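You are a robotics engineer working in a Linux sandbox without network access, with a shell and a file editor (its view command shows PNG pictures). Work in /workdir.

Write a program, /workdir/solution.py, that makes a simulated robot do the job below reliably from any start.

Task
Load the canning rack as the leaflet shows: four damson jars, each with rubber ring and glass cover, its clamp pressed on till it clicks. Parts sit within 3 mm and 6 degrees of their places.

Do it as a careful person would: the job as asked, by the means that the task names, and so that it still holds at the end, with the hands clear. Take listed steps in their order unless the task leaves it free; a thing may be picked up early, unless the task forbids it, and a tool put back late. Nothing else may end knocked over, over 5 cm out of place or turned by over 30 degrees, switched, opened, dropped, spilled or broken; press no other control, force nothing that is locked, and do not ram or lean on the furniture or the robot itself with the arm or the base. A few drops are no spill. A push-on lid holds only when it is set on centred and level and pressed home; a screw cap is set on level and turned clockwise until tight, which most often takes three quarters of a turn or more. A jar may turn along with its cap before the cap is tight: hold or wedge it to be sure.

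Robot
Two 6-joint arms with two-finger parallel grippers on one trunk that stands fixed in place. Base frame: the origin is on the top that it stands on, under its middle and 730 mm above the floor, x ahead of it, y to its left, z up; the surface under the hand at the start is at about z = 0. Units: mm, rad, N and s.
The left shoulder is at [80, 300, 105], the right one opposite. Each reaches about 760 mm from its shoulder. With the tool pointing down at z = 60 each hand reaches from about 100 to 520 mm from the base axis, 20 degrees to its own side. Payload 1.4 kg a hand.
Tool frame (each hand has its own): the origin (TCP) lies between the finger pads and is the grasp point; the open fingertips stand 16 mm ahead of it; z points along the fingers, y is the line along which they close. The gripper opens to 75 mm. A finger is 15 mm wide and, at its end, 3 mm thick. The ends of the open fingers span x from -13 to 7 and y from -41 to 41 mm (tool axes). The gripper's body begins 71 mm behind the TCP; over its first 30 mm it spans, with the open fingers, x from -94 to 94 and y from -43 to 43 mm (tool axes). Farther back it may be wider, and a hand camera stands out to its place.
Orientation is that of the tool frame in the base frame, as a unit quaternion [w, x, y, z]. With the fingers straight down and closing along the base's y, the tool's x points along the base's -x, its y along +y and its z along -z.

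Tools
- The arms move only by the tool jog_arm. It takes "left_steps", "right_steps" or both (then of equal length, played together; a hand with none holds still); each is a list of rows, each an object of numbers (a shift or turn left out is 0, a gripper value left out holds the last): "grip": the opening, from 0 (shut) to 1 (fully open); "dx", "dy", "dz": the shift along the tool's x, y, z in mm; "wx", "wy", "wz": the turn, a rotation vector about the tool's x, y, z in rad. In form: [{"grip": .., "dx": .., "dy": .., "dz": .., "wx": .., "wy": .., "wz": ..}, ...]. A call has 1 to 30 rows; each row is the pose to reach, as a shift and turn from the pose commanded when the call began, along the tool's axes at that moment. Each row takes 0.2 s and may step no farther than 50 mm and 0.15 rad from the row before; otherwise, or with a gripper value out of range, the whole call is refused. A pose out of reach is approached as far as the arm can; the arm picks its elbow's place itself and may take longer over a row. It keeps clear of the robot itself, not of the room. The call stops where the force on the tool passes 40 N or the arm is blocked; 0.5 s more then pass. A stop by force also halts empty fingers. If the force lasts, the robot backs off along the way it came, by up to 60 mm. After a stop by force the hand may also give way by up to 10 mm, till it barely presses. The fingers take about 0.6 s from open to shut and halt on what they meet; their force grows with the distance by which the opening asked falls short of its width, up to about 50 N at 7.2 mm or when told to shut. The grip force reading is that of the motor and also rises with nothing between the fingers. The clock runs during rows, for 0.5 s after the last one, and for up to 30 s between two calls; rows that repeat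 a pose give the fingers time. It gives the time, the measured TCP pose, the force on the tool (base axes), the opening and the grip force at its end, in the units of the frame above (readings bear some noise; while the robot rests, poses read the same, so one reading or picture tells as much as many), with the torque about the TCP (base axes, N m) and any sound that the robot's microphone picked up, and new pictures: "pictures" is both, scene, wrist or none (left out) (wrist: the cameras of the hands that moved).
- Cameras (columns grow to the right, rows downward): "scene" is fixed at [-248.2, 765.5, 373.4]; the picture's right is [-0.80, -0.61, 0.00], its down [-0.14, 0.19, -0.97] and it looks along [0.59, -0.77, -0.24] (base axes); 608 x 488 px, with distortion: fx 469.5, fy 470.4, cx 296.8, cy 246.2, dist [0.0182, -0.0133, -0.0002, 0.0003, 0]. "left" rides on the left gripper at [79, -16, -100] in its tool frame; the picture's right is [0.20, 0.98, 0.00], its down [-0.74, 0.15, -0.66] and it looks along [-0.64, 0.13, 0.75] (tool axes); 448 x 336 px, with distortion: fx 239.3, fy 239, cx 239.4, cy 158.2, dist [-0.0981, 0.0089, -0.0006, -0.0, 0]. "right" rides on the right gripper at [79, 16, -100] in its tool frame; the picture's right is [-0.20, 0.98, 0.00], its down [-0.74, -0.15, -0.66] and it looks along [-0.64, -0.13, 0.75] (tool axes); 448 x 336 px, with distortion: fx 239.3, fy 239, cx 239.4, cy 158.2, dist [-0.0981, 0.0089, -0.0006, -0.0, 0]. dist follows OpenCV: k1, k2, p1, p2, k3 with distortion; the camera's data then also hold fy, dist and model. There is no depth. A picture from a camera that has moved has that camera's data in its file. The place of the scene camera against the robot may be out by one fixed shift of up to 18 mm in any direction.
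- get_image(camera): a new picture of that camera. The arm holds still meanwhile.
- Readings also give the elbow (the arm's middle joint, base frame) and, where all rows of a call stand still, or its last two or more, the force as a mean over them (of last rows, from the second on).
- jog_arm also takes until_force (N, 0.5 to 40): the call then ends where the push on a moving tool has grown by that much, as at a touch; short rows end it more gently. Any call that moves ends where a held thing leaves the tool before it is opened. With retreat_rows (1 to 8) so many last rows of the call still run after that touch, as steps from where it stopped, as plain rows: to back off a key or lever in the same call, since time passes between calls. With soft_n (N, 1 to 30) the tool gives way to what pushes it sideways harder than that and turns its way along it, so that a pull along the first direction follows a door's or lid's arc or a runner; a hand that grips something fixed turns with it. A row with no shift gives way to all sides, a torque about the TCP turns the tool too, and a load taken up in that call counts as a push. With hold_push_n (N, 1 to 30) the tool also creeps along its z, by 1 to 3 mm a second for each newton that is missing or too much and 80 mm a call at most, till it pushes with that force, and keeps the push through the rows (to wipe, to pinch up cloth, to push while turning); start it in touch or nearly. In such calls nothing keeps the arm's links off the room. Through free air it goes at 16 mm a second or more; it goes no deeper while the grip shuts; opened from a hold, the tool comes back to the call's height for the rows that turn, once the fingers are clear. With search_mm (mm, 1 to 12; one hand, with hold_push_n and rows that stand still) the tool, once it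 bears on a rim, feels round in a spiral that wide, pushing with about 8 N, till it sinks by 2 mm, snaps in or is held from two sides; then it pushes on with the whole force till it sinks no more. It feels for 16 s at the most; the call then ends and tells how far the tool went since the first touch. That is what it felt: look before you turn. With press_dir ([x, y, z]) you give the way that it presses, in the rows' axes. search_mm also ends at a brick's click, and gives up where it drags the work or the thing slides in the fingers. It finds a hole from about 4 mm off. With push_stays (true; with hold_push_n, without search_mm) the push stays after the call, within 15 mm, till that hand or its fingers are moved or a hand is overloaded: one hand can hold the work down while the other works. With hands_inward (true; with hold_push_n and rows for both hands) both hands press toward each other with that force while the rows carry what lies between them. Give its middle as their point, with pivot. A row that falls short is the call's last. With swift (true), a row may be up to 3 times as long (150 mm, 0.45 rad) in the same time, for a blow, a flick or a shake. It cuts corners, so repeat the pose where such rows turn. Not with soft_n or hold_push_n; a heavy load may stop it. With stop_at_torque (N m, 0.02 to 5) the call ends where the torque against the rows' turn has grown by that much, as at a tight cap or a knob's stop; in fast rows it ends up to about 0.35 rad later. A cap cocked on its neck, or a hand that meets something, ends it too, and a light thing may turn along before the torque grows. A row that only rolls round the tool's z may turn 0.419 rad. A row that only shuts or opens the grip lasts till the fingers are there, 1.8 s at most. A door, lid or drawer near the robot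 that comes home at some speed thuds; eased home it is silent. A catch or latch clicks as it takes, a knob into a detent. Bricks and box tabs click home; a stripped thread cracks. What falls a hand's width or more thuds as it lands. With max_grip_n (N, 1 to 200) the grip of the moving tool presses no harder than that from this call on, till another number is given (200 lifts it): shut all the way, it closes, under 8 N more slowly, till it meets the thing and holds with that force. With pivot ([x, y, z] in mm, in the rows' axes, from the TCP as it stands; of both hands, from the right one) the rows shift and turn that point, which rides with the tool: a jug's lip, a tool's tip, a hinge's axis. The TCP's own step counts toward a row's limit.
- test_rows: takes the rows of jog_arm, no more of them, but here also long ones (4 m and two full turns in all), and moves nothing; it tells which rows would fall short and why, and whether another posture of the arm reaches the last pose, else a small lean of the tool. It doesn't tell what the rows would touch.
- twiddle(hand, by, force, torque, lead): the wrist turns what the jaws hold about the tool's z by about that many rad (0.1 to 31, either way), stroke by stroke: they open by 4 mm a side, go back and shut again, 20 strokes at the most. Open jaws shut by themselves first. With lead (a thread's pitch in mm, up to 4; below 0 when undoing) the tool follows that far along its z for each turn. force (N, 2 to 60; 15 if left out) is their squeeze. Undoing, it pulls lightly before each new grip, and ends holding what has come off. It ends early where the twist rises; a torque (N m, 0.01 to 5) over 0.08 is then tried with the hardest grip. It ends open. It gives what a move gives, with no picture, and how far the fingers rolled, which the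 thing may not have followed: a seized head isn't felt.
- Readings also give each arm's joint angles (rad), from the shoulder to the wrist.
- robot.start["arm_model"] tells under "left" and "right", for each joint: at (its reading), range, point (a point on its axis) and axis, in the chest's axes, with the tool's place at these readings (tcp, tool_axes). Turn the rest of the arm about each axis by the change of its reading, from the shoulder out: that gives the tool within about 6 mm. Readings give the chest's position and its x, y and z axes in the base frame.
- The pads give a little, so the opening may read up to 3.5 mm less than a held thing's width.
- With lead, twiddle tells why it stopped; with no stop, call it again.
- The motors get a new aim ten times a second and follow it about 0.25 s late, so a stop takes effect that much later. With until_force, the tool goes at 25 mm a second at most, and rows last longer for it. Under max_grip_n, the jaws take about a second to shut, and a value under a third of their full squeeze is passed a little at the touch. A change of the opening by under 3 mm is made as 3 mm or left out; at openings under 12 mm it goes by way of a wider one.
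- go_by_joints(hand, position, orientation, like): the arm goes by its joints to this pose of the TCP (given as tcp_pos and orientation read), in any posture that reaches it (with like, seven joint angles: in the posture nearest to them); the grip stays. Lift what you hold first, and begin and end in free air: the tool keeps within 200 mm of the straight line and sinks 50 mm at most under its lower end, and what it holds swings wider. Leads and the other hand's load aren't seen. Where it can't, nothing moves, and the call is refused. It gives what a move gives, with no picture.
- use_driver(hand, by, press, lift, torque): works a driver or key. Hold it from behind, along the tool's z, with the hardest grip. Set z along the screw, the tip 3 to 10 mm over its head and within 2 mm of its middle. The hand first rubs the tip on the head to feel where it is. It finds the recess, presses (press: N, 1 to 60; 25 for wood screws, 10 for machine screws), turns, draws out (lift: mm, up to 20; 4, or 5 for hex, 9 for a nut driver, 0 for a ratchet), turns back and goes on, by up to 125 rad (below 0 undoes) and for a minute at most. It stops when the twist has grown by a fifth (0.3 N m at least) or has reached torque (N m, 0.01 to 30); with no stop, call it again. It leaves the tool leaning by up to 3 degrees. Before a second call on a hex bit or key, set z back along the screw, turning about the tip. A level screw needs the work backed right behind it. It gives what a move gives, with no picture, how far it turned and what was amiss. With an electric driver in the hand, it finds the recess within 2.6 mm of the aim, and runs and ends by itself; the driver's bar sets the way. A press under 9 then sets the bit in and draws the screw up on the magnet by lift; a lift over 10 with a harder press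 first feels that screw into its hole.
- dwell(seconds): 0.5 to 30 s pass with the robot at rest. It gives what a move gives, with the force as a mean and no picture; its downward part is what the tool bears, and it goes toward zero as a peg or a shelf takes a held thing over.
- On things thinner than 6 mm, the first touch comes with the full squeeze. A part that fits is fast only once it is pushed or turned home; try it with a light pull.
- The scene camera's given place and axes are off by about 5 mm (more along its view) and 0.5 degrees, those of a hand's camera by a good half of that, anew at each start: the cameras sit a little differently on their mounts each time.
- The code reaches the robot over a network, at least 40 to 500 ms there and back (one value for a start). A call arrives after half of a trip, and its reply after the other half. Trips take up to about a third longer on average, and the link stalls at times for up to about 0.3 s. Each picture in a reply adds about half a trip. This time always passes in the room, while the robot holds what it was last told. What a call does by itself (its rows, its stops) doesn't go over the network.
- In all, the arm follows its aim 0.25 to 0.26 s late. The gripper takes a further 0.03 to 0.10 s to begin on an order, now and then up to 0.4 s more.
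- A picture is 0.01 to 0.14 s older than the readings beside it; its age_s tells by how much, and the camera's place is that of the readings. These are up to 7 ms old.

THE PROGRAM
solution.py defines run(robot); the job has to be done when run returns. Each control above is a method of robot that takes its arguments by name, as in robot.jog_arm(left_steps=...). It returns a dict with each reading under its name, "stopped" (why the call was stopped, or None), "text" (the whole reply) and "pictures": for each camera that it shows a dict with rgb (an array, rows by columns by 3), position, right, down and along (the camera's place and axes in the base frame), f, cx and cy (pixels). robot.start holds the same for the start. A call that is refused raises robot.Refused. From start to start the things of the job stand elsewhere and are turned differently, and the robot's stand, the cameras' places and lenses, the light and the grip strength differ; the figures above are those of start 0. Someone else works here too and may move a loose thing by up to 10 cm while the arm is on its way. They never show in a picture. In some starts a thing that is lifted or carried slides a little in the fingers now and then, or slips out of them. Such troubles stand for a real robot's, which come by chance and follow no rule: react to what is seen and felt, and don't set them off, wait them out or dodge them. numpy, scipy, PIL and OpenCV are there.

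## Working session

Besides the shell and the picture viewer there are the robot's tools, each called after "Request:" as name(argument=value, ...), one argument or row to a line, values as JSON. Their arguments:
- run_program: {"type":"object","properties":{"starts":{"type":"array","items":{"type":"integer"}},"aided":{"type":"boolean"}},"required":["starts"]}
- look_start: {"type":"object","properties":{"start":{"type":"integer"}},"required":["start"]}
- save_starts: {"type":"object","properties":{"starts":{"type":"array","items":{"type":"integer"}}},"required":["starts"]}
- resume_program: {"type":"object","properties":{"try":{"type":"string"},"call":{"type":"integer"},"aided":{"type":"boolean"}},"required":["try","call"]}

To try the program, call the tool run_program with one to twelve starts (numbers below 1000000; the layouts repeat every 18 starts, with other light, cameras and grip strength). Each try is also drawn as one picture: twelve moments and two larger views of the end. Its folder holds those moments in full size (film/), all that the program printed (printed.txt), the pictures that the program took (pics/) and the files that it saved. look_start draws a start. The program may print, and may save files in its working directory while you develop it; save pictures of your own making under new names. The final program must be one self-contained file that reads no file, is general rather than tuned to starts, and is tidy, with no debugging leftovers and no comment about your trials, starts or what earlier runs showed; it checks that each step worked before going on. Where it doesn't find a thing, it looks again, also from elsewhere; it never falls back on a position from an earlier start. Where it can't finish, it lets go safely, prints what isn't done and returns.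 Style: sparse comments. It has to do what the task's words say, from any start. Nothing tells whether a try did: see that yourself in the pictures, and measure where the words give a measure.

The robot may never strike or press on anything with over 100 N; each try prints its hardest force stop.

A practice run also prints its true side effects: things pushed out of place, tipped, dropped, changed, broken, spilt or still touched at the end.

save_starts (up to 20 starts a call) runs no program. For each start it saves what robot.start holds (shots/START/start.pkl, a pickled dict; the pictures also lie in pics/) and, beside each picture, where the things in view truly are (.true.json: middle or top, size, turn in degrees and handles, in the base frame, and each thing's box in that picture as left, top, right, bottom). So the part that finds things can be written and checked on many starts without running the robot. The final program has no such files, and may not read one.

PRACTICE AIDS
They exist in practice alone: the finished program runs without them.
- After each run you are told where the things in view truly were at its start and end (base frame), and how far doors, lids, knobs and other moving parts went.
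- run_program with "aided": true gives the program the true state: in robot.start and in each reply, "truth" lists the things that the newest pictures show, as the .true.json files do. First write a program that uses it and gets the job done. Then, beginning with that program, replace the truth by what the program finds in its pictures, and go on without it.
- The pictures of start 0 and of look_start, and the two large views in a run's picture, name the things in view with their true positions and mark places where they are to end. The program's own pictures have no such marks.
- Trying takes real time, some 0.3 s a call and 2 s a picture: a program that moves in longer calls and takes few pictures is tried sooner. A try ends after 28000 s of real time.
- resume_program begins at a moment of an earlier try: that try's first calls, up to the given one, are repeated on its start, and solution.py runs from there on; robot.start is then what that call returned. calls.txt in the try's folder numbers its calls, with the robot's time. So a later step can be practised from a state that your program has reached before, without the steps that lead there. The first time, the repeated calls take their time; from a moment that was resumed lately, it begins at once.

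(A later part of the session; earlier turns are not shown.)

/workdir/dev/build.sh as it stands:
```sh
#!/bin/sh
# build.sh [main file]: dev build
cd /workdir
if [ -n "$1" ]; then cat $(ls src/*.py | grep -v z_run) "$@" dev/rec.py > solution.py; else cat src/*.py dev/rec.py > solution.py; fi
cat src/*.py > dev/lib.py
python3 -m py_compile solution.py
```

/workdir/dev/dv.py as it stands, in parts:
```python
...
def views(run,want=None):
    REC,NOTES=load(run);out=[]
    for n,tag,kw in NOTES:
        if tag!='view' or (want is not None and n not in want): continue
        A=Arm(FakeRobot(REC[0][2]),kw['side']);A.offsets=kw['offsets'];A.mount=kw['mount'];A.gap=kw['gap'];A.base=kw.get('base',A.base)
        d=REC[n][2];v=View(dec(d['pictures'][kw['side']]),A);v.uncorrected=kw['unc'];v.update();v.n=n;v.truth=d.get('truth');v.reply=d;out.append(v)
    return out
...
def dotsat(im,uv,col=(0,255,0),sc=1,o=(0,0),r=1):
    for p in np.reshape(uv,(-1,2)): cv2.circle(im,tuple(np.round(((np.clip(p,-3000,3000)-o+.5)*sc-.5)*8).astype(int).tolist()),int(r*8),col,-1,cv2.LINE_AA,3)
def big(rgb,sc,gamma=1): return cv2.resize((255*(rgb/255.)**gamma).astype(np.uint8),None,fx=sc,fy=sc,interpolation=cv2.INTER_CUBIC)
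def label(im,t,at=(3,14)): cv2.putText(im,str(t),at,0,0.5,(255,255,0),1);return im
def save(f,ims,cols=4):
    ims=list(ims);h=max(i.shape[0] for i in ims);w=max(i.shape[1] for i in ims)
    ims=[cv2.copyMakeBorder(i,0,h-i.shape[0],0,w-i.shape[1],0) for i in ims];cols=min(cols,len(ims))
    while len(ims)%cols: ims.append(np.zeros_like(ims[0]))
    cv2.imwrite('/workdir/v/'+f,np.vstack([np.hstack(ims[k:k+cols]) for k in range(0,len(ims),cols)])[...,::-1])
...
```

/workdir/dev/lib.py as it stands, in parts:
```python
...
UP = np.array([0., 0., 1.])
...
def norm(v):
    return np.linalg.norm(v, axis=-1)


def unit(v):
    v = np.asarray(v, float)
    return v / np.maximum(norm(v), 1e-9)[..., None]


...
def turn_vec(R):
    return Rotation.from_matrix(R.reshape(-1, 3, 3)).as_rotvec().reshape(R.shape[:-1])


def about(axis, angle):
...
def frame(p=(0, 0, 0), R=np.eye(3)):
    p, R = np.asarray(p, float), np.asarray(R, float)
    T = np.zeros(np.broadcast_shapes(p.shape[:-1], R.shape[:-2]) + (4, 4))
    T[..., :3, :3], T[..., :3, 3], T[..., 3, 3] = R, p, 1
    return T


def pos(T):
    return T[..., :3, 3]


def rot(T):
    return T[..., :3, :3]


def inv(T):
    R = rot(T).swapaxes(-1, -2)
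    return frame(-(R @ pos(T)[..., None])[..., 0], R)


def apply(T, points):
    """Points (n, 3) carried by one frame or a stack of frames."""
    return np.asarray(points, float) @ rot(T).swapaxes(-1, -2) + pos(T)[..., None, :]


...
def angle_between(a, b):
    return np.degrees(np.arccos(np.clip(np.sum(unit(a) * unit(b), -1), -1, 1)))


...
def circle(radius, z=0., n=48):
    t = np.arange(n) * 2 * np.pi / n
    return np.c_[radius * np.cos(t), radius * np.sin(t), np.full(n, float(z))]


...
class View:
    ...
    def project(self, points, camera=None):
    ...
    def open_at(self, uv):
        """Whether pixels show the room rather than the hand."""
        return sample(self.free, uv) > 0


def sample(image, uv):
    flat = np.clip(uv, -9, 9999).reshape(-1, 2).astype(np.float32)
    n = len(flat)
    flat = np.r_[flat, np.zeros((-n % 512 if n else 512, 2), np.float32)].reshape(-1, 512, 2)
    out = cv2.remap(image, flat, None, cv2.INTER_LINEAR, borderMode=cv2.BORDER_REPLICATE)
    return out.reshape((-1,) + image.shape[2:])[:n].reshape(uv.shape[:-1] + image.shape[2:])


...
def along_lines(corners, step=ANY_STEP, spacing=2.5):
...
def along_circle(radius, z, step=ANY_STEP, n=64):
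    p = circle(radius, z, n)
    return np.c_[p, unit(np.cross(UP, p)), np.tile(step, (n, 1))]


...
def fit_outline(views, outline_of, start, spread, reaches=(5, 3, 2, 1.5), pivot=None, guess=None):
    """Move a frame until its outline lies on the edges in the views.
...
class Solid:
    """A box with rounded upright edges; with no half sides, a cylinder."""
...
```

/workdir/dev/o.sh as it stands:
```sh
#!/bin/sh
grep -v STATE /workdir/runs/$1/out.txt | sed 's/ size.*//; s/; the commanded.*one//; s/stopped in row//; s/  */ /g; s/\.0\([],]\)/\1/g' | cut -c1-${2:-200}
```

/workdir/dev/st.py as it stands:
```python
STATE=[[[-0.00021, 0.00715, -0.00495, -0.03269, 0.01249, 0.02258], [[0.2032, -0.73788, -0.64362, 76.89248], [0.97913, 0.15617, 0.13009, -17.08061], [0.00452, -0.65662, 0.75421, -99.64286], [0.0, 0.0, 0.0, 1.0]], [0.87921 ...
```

```bash
cd /workdir && dev/o.sh 018_start2
```

```text
[3] --- 9 3.5 5.5 1 tcp [ 290.62 -189. 70.66] gap 75.0 F [-2.4 -0.4 0. ] [292, -190, 27] tilt 0 yaw -90.0 z [26, 29]
[10] shut tcp [ 289.1 -191.27 35.77] gap 57.0 F [-0.4 -0.4 -0.3] [292, -191, 27] tilt 0 yaw -90.0 z [26, 29]
[12] tilted None [ 289.73 -191.74 32.7 ] tcp [ 289.82 -190.46 40.6 ] gap 57.0 F [-2.3 -1.8 -0.4] [293, -191, 32] tilt 9 yaw -90.0 z [26, 38]
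[14] shifted None [ 288.89 -186.47 31.12] tcp [ 289.02 -185.2 39.02] gap 57.0 F [-1.9 -1. 0. ] [292, -186, 31] tilt 9 yaw -90.0 z [25, 36]
[16] open tcp [ 288.87 -184.59 39.35] gap 70.0 F [-0.9 -2.4 -0.3] [292, -186, 30] tilt 8 yaw -90.0 z [25, 35]
[18] up tcp [ 290.11 -184.94 64.45] gap 70.0 F [ 0.7 -0.2 -1.8] [292, -186, 30] tilt 8 yaw -90.0 z [25, 35]
[30] over [ 292. -160.5 26.42] tcp [ 291.17 -157.36 53.94] gap 9.7 F [ 0.5 -0.2 0.1] [292, -186, 30] tilt 8 yaw -90.0 z [25, 35]
[32] in tcp [ 291.52 -157.92 36.79] gap 9.7 F [-0.5 0.2 1.5] [292, -185, 30] tilt 8 yaw -91.0 z [24, 35]
[34] wall tcp [ 291.68 -158.29 36.71] gap 5.9 F [0.6 0.7 0.4] [293, -184, 30] tilt 10 yaw -89.0 z [23, 37]
[36] lift None tcp [ 289.37 -159.89 62.39] gap 5.9 F [-0.8 -0.7 -2. ] [290, -185, 55] tilt 10 yaw -90.0 z [48, 63]
[40] shaken None tcp [ 294.2 -157.51 82.01] gap 5.9 F [1.5 1.9 1. ] [295, -182, 72] tilt 2 yaw -90.0 z [69, 74]
[45] back tcp [ 292.23 -164.75 47.94] gap 5.9 F [1.3 1.2 6.1] [293, -190, 38] tilt 2 yaw -90.0 z [36, 41]
[48] left tcp [ 291.58 -163.73 73.25] gap 13.9 F [-0.6 0.7 -2.3] [293, -190, 27] tilt 0 yaw -90.0 z [26, 29]
[51] --- 12 4 6 -1 tcp [ 294.08 -283.06 70.17] gap 74.8 F [3.2 0.5 0. ] [292, -285, 27] tilt 0 yaw -90.0 z [26, 29]
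[55] shut tcp [ 292.26 -284.38 33.83] gap 56.8 F [1.3 0.3 3.8] [292, -284, 27] tilt 0 yaw -90.0 z [26, 29]
[57] tilted None [ 289.68 -285.88 30.18] tcp [ 289.73 -287.52 38.01] gap 56.8 F [-3. 1.1 -0.7] [290, -286, 32] tilt 12 yaw -90.0 z [25, 39]
[59] shifted None [ 291.69 -287.6 30.12] tcp [ 291.68 -289.37 37.92] gap 56.8 F [-2.6 1.5 0. ] [291, -287, 32] tilt 13 yaw -90.0 z [24, 39]
[61] open tcp [ 294.75 -290.25 37.37] gap 69.8 F [-1.7 0.8 -0.5] [292, -287, 27] tilt 0 yaw -90.0 z [26, 29]
[63] up tcp [ 290.24 -292.37 62.78] gap 69.8 F [ 0. 0.1 -1.6] [292, -287, 27] tilt 0 yaw -90.0 z [26, 29]
[70] over [ 292. -312.75 27. ] tcp [ 292.13 -312.78 52.64] gap 8.2 F [-3.3 0.1 -0.4] [292, -287, 27] tilt 0 yaw -90.0 z [26, 29]
[72] in tcp [ 294.35 -313.33 47.85] gap 8.2 F [ 1.5 -0.8 12. ] [292, -287, 27] tilt 0 yaw -90.0 z [26, 29]
[74] wall tcp [ 294.46 -313.86 38.56] gap 0.4 F [-0.4 -0.8 1.3] [292, -295, 27] tilt 28 yaw -92.0 z [11, 42]
[76] lift None tcp [ 291.69 -312.65 65.7 ] gap 0.4 F [-1. -0.6 -2.5] [292, -295, 27] tilt 28 yaw -92.0 z [11, 42]
[80] shaken None tcp [ 291.87 -312.32 86.1 ] gap 0.4 F [ 0.6 0.5 -1.6] [292, -295, 27] tilt 28 yaw -92.0 z [11, 42]
[83] left tcp [ 289.46 -312.86 113.39] gap 14.4 F [-0.9 0.7 -1.8] [292, -295, 27] tilt 28 yaw -92.0 z [11, 42]
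[86] --- 9 4.5 7 -1 tcp [ 397.16 -285.98 70.47] gap 74.6 F [-3.8 -1.3 -1.3] [392, -285, 27] tilt 0 yaw -90.0 z [26, 29]
[93] shut tcp [ 392.14 -284.37 34.5 ] gap 56.8 F [-1.6 -0.4 -0.6] [392, -283, 27] tilt 0 yaw -90.0 z [26, 29]
[95] tilted None [ 390.34 -284.47 30.7 ] tcp [ 390.38 -285.72 38.61] gap 56.8 F [-2.6 0.8 -0.5] [391, -284, 32] tilt 9 yaw -89.0 z [26, 37]
[97] shifted None [ 396.31 -290.61 33.24] tcp [ 396.16 -291.94 41.12] gap 56.6 F [-0.2 0.2 -0.3] [396, -290, 33] tilt 9 yaw -90.0 z [27, 39]
[99] open tcp [ 396.23 -291.94 41.21] gap 69.6 F [-0.7 -0.3 0.1] [397, -290, 26] tilt 27 yaw -92.0 z [7, 45]
[101] up tcp [ 391.12 -291.37 64.37] gap 69.6 F [-0.2 -0.8 -1.3] [397, -290, 26] tilt 27 yaw -92.0 z [7, 45]
[106] over [ 397. -312.94 14.31] tcp [ 396.83 -325.2 39.84] gap 8.6 F [-1.1 -0.3 -0.9] [397, -290, 26] tilt 27 yaw -92.0 z [7, 45]
[108] in tcp [ 398.4 -322.36 29.97] gap 8.6 F [-0.3 -3. 5.5] [397, -290, 26] tilt 28 yaw -92.0 z [7, 46]
[110] wall tcp [ 398.75 -321.64 30.03] gap 5.3 F [ 0.8 -3.8 6.8] [398, -291, 27] tilt 30 yaw -93.0 z [6, 48]
[112] lift None tcp [ 397.42 -318.52 47.62] gap 5.4 F [ 0.3 0.3 -1.8] [396, -288, 43] tilt 31 yaw -92.0 z [22, 65]
[116] shaken None tcp [ 398.97 -317.43 69.83] gap 5.4 F [-3.4 0.8 -0.8] [397, -291, 53] tilt 18 yaw -92.0 z [41, 64]
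[121] back tcp [ 396.35 -312.49 52.66] gap 5.4 F [ 0.3 -1.1 0.7] [395, -286, 36] tilt 18 yaw -92.0 z [24, 47]
[124] left tcp [ 394.03 -313.23 77.16] gap 14.4 F [ 0.1 0.6 -1.5] [393, -286, 27] tilt 0 yaw -92.0 z [26, 29]
[127] --- 14 4 8 1 tcp [ 391.83 -190.36 71.87] gap 75.0 F [-3.6 -2.1 -1.5] [392, -190, 27] tilt 0 yaw -90.0 z [26, 29]
[139] shut tcp [ 389.53 -190.94 37.02] gap 56.9 F [0.1 0.2 0.3] [392, -190, 27] tilt 0 yaw -90.0 z [26, 29]
[141] tilted None [ 387.36 -190.74 34.32] tcp [ 387.48 -188.85 42.09] gap 56.9 F [-3.1 -1.2 0.6] [390, -190, 33] tilt 14 yaw -91.0 z [25, 41]
[143] shifted None [ 387.7 -187.13 33.99] tcp [ 387.82 -185.06 41.71] gap 56.9 F [-2.7 -1.8 -0.7] [390, -186, 32] tilt 15 yaw -91.0 z [24, 41]
[145] open tcp [ 387.53 -184.38 41.58] gap 70.0 F [-4. -1.9 -0.6] [390, -187, 30] tilt 6 yaw -91.0 z [24, 36]
[147] up tcp [ 389.07 -182.23 61.12] gap 70.0 F [-0.5 -0.6 -3. ] [390, -187, 30] tilt 6 yaw -91.0 z [24, 36]
[155] over [ 390. -161.39 27.31] tcp [ 389.94 -158.55 52.68] gap 8.4 F [-3. -2. -0.5] [390, -187, 30] tilt 6 yaw -91.0 z [24, 36]
[157] in tcp [ 390.74 -158.9 39.46] gap 8.4 F [-0.9 0.1 0.8] [387, -185, 26] tilt 27 yaw -93.0 z [7, 45]
[159] wall tcp [ 390.59 -159.16 39.13] gap 0.8 F [-0.3 0.4 2.2] [387, -184, 27] tilt 30 yaw -92.0 z [6, 48]
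[161] lift None tcp [ 389.01 -159.87 62.53] gap 0.8 F [-0.4 0.1 -0.7] [387, -185, 26] tilt 28 yaw -91.0 z [7, 46]
[165] shaken None tcp [ 393.26 -157.6 81.72] gap 0.8 F [3.3 1. 0.9] [387, -185, 26] tilt 28 yaw -91.0 z [7, 46]
[168] left tcp [ 390.28 -159.75 102.4 ] gap 13.8 F [-2.3 -0.8 -2.2] [387, -185, 26] tilt 28 yaw -91.0 z [7, 46]
cpu 2
```

```bash
cd /workdir/dev
cat > t.py <<'E'
from dv import *
def crop(v,p,r=45,sc=5,g=.8):
    c=v.project(np.array(p,float));o=np.round(c-r).astype(int)
    im=cv2.copyMakeBorder(v.rgb,200,200,200,200,0)[o[1]+200:o[1]+200+2*r,o[0]+200:o[0]+200+2*r]
    return label(big(im,sc,g),v.n)
L=[]
for run in ('012_start2','011_start3','011_start4','011_start9','011_start13','016_start2'):
    for v in views(run):
        for t in v.truth or []:
            if t['name']=='spring clamp':
                c=np.array(t['centre']);uv=v.project(c);d=norm(c-pos(v.camera))
                if v.open_at(uv) and 25<uv[0]<423 and 25<uv[1]<230 and (c-pos(v.camera))@v.camera[:3,2]>0: L.append((d,run,v,t))
L.sort(key=lambda x:x[0]);ims=[];seen=[]
for d,run,v,t in L:
    k=(run[-2:],tuple(t['centre']),tuple(np.round(pos(v.camera)/60)))
    if k in seen: continue
    seen.append(k);r=int(45*239/d)+4
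    im=cv2.resize(crop(v,t['centre'],r,4),(440,440),interpolation=cv2.INTER_CUBIC);ims.append(label(im,f"{run} d{d:.0f} y{t['yaw']} t{t['tilt']}",(3,430)))
    if len(ims)==8: break
save('a.png',ims,4)
E
python3 t.py
```

```text
(no output)
```

View /workdir/v/a.png

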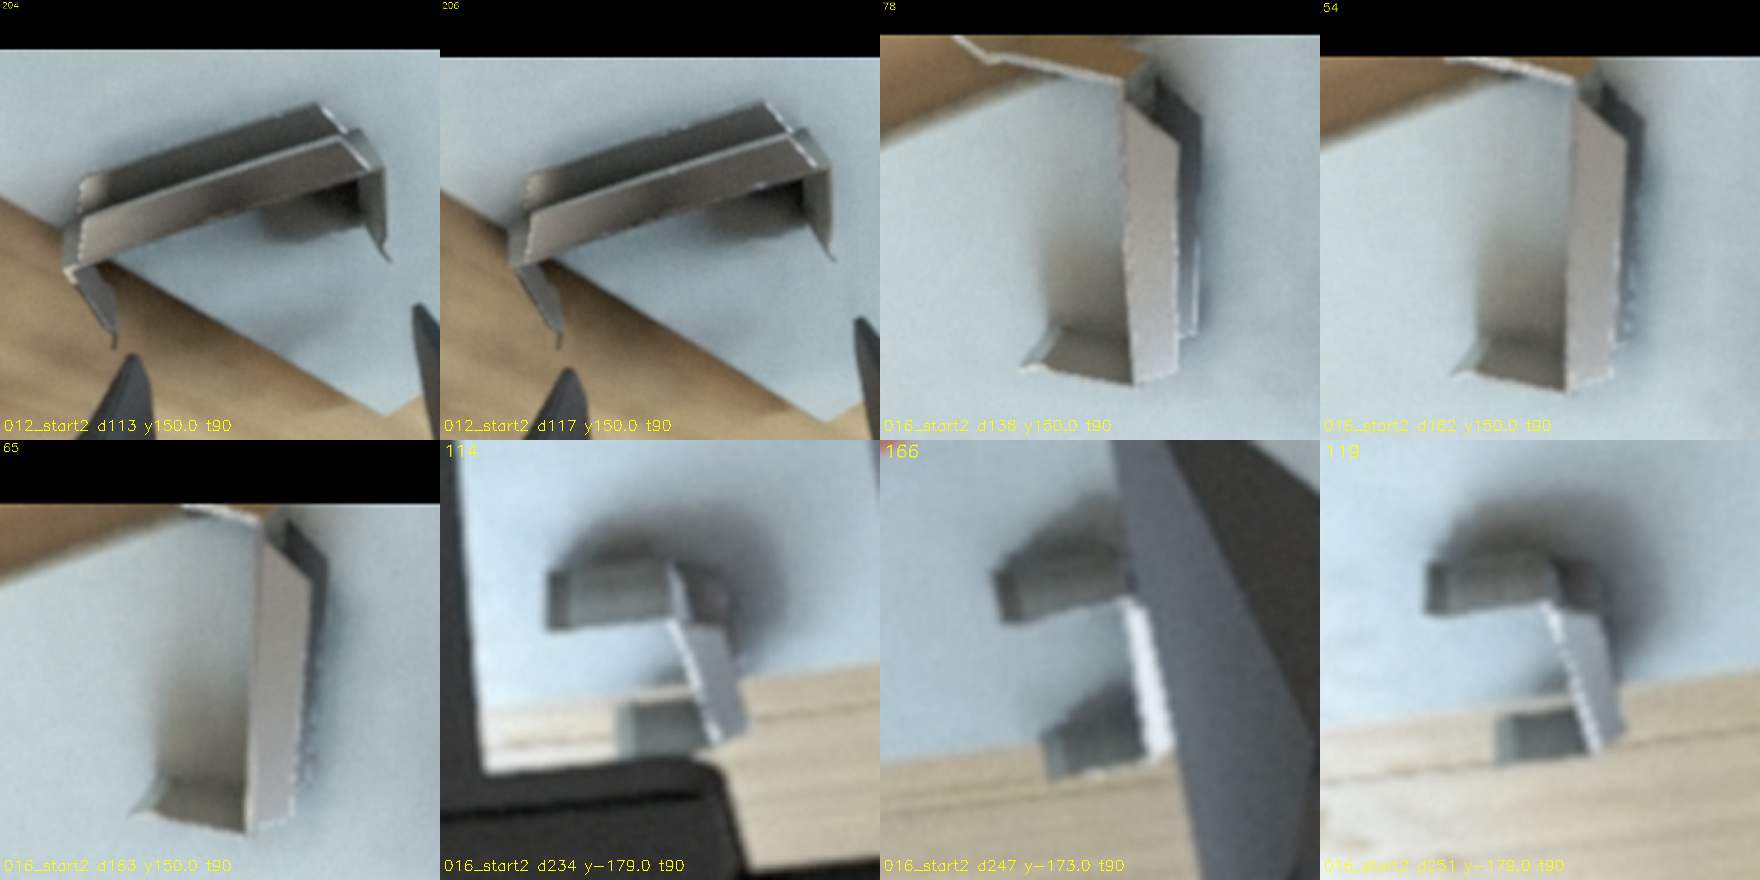

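```bash
cd /workdir/dev && cat > t.py <<'E'
from dv import *
ims=[]
for run,n in (('012_start2',204),('016_start2',78)):
    v=views(run,[n])[0]
    for z in (26,12):
        T=frame([237,-346,z],about(2,np.radians(150)));g=np.arange(-45,45,.1);h=np.arange(-25,25,.1)
        X,Y=np.meshgrid(g,h[::-1]);im=sample(big(v.rgb,4,.8),(v.project(apply(T,np.stack([X,Y,0*X],-1).reshape(-1,3))).reshape(X.shape+(2,))+.5)*4-.5).copy()
        for x in range(-40,45,5):
            cv2.putText(im,str(x),((x+45)*10-8,10),0,.35,(255,255,0))
            for y in range(-20,25,5): cv2.circle(im,((x+45)*10,(25-y)*10),1,(255,0,0),-1);cv2.putText(im,str(y),(0,(25-y)*10+3),0,.35,(255,255,0))
        ims.append(im)
save('a.png',ims,2)
E
python3 t.py
```

```text
(no output)
```

View /workdir/v/a.png

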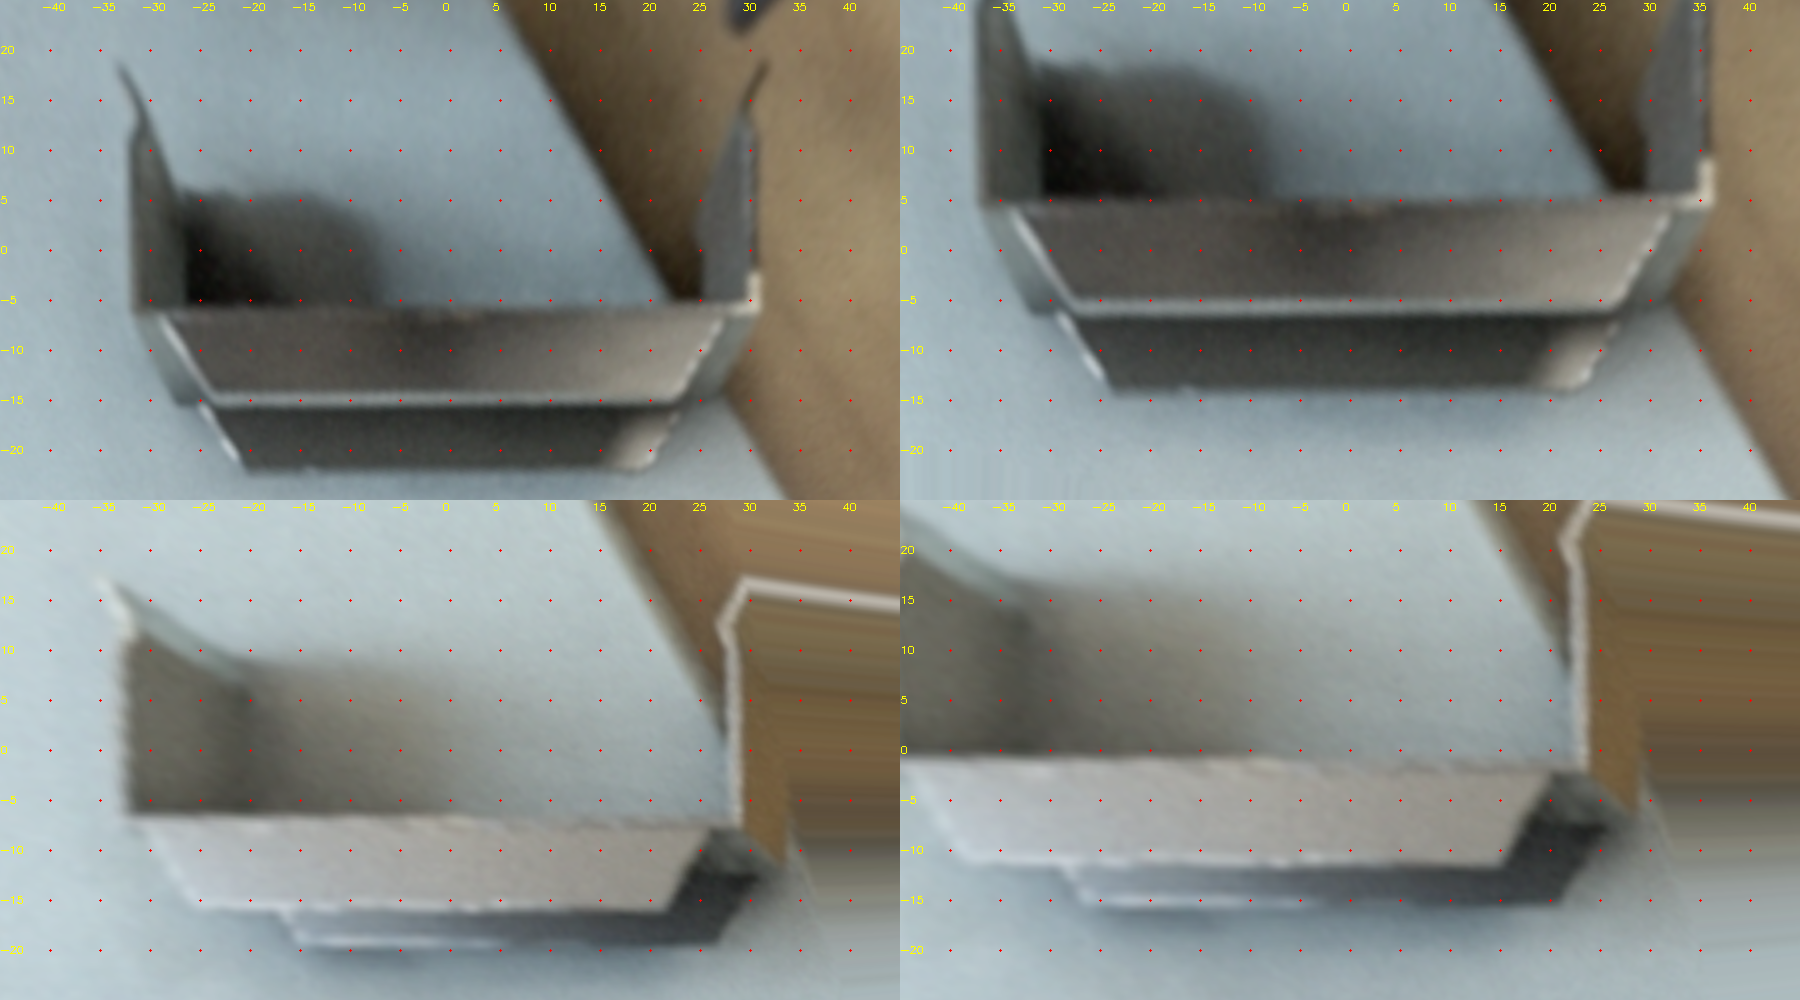

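```bash
cd /workdir
cat > src/f_things.py <<'E'


# ---------------------------------------------------------------- the parts
# Round parts have their frame under their middle, a clamp under the middle of its back.

ORANGE = np.array([.5, 0, -.5])
PURPLE = np.array([.2, -.7, .3])
GREEN = np.array([-1., 1., 0])
NEAR, FAR, BOTH = 1, -1, 0


def round_outline(eye, circles, walls):
    """Outline of a turned shape seen from eye; the steps are those on going inwards."""
    parts = []
    for radius, z, side, step in circles:
        rows = along_circle(radius, z, step if eye[2] > z else -step)
        facing = unit(rows[:, :2]) @ eye[:2] - radius
        parts.append(rows[(facing * side >= 0)])
    for radius, low, high, step in walls:
        if norm(eye[:2]) > radius + 8:
            for side in (-1, 1):
                t = np.arctan2(eye[1], eye[0]) + side * np.arccos(radius / norm(eye[:2]))
                ends = [[radius * np.cos(t), radius * np.sin(t), z] for z in (low, high)[::side]]
                parts.append(along_lines(ends, step))
    return np.concatenate(parts)


class Thing:
    def __init__(self, T):
        self.T = T

    @property
    def middle(self):
        return apply(self.T, [[0, 0, (self.low + self.high) / 2]])[0]

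    @property
    def tilt(self):
        return angle_between(self.T[:3, 2], UP)

    def outline(self, view, T):
        return self.seen_from(apply(inv(T), [pos(view.camera)])[0])

    def solid(self):
        return Solid(self.T, self.low, self.high, self.radius)


class Jar(Thing):
    name, low, high, radius = 'jar', 0., 70., 29.

    def seen_from(self, eye):
        circles = [(27.3, 0, NEAR if eye[2] > 0 else BOTH, PURPLE), (27.3, 58, NEAR, -PURPLE)]
        if eye[2] > 80:
            circles += [(19.8, 70, NEAR, PURPLE), (20.5, 61.5, FAR, PURPLE)]
        if eye[2] > 58:
            circles += [(27.3, 58, FAR, PURPLE)]
        return round_outline(eye, circles, [(27.3, 2, 56, PURPLE)])


class Ring(Thing):
    name, low, high, radius = 'ring', 0., 2.5, 28.5

    def seen_from(self, eye):
        under, over = (0, 2.5) if eye[2] > 1 else (2.5, 0)
        return round_outline(eye, [(28.5, under, NEAR, ORANGE), (28.5, over, FAR, ORANGE),
                                   (23, over, NEAR, -ORANGE), (23, under, FAR, -ORANGE)], [])


class Cover(Thing):
    name, low, high, radius = 'cover', 0., 11., 29.

    def seen_from(self, eye):
        under, over = (0, 10) if eye[2] > 5 else (10, 0)
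        return round_outline(eye, [(29, under, NEAR, GREEN), (29, over, FAR, GREEN)], [(29, 1, 9, GREEN)])


def clamp_sheets():
    side = np.array([[32.5, -23.5], [30.3, -19], [30.7, .6]])
    side = np.r_[side, side[::-1] * [-1, 1]]
    sheets = [[[a[0], -7, a[1]], [a[0], 7, a[1]], [b[0], 7, b[1]], [b[0], -7, b[1]]] for a, b in zip(side, side[1:])]
    sheets += [[[28.2, y, .6], [23.3, y, 9.5], [-23.3, y, 9.5], [-28.2, y, .6]] for y in (-6.6, 6.6)]
    edges = [along_lines([[x, y, z] for x, z in side], spacing=2) for y in (-7, 7)]
    edges += [along_lines(sheet, spacing=2) for sheet in sheets[5:]]
    edges += [along_lines([[x, -7, z], [x, 7, z]], spacing=2) for x, z in side[[0, 2, 3, 5]]]
    return np.array(sheets, float), np.concatenate(edges)


class Clamp(Thing):
    name, low, high, radius = 'clamp', -23.5, 9.5, 33.
    sheets, edges = clamp_sheets()

    def seen_from(self, eye):
        points = self.edges[:, :3]
        rays = unit(eye - points)
        normals = unit(np.cross(self.sheets[:, 1] - self.sheets[:, 0], self.sheets[:, 2] - self.sheets[:, 1]))
        far = np.sum((self.sheets[:, 0] - points[:, None]) * normals, -1) / (rays @ normals.T + 1e-9)
        hits = points[:, None] + far[..., None] * rays[:, None]
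        inwards = unit(np.cross(normals[:, None], np.roll(self.sheets, -1, 1) - self.sheets))
        inside = np.all(np.sum((hits[:, :, None] - self.sheets) * inwards, -1) > -.5, -1)
        return self.edges[~np.any(inside & (far > 2), 1) & (norm(np.cross(rays, self.edges[:, 3:6])) > .3)]

    def solid(self):
        return Solid(self.T, self.low, self.high, 0, (32.5, 7))
E
dev/build.sh dev/aid.py dev/st.py dev/e14.py; cd dev; cat >> dv.py <<'E'
def crop(v,p,r=45,sc=5,g=.8,over=()):
    c=v.project(np.array(p,float));o=np.round(c-r).astype(int)
    im=cv2.copyMakeBorder(v.rgb,400,400,400,400,0)[o[1]+400:o[1]+400+2*r,o[0]+400:o[0]+400+2*r]
    im=big(im,sc,g)
    for th,T,col in over:
        ol=th.outline(v,T);uv=v.project(apply(T,ol[:,:3]));dotsat(im,uv[v.open_at(uv)],col,sc,o,1)
    return label(im,v.n)
def tile(v,p,mm=50,px=300,g=.8,over=()):
    r=int(mm*239/norm(np.array(p)-pos(v.camera)))+2
    return cv2.resize(crop(v,p,r,px/(2*r),g,over),(px,px))
E
cat > t.py <<'E'
from dv import *
V={v.n:v for v in views('012_start2')};V[500]=views('016_start2',[78])[0];V[501]=views('016_start2',[114])[0];V[502]=views('018_start2',[40])[0];V[503]=views('018_start2',[63])[0];V[504]=views('018_start2',[101])[0]
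ims=[]
def go(K,T,ns,S=(2,2,2,1,1,0)):
    for n in ns:
        v=V[n];th=K(T);F,s=fit_outline([v],th.outline,T,np.array(S,float),pivot=th.middle);print(K.name,n,pos(F)-pos(T),np.degrees(turn_vec(rot(F)@rot(T).T)),round(s,2))
        ims.append(tile(v,th.middle,52 if K is Jar else 42,over=[(th,F,(0,255,0))]))
go(Jar,frame([392,195,12]),(36,38,41,44,49));go(Jar,frame([326,52,18]),(70,72,74))
go(Ring,frame([292,-190,26]),(89,91,94,99));go(Ring,frame([295,-182,70.7]),(502,),(2,2,2,3,3,0));go(Ring,frame([292,-287,26]),(503,))
go(Cover,frame([292,395,23]),(79,81,84,86,157,163))
def lying(c,yaw,s): 
    R=about(2,np.radians(yaw))@about(0,s*np.pi/2);return frame(np.array(c)+R@[0,0,7.],R)
go(Clamp,lying((237,-346,19),150,1),(204,500),(2,2,2,1,1,2));go(Clamp,lying((516,-299,19),-179,1),(501,),(2,2,2,1,1,2));go(Clamp,lying((516,-299,19),-179,-1),(501,),(2,2,2,1,1,2))
save('a.png',ims,6)
E
python3 t.py
```

```text
jar 36 [ 1.45  0.29 -2.12] [-0.26  0.73  0.  ] 0.44
jar 38 [ 1.43  2.79 -0.26] [-0.1   0.47  0.  ] 0.46
jar 41 [ 0.57 -0.86 -1.31] [0.41 0.21 0.  ] 0.46
jar 44 [ 1.39  2.03 -1.29] [0.25 0.83 0.  ] 0.36
jar 49 [ 1.64 -0.11 -0.1 ] [0.48 0.48 0.  ] 0.34
jar 70 [ 1.92  0.31 -1.59] [0.05 0.95 0.  ] 0.35
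jar 72 [ 0.78  0.93 -2.2 ] [ 0.19 -0.1   0.  ] 0.52
jar 74 [ 0.6  -0.03  0.13] [-0.91  0.84  0.  ] 0.59
ring 89 [ 0.48 -0.32  1.26] [-0.21 -0.49  0.  ] 0.65
ring 91 [-0.43  0.55 -0.05] [-0.43  0.04  0.  ] 0.64
ring 94 [-0.97 -0.37  0.98] [-0.9   0.32  0.  ] 0.43
ring 99 [ 1.39 -0.48  0.22] [ 0.08 -0.42  0.  ] 0.6
ring 502 [ 1.5  -1.09  0.65] [-1.97 -0.98  0.  ] 0.81
ring 503 [ 0.15 -0.46  0.39] [-0.35 -0.42  0.  ] 0.61
cover 79 [0.44 0.6  0.14] [-0.05  0.01  0.  ] 0.94
cover 81 [0.45 0.67 0.52] [ 0.8  -0.15  0.  ] 0.83
cover 84 [ 1.17 -0.05  0.55] [-0.03 -0.69  0.  ] 0.61
cover 86 [1.23 1.89 0.2 ] [ 0.4  -0.35  0.  ] 0.74
cover 157 [ 1.49  1.17 -0.5 ] [ 0.17 -0.1   0.  ] 0.81
cover 163 [ 1.36 -0.15  0.86] [ 0.12 -0.15  0.  ] 0.72
clamp 204 [ 0.34 -0.8   1.66] [-0.49  0.27  0.12] 0.5
clamp 500 [ 1.2  -1.19  0.53] [ 0.3  -0.11 -0.47] 0.72
clamp 501 [ 0.27 -0.7   0.98] [ 0.16 -0.51 -2.51] 0.66
clamp 501 [-0.13 -0.83  0.86] [-0.01 -0.51 -3.12] 0.38
```

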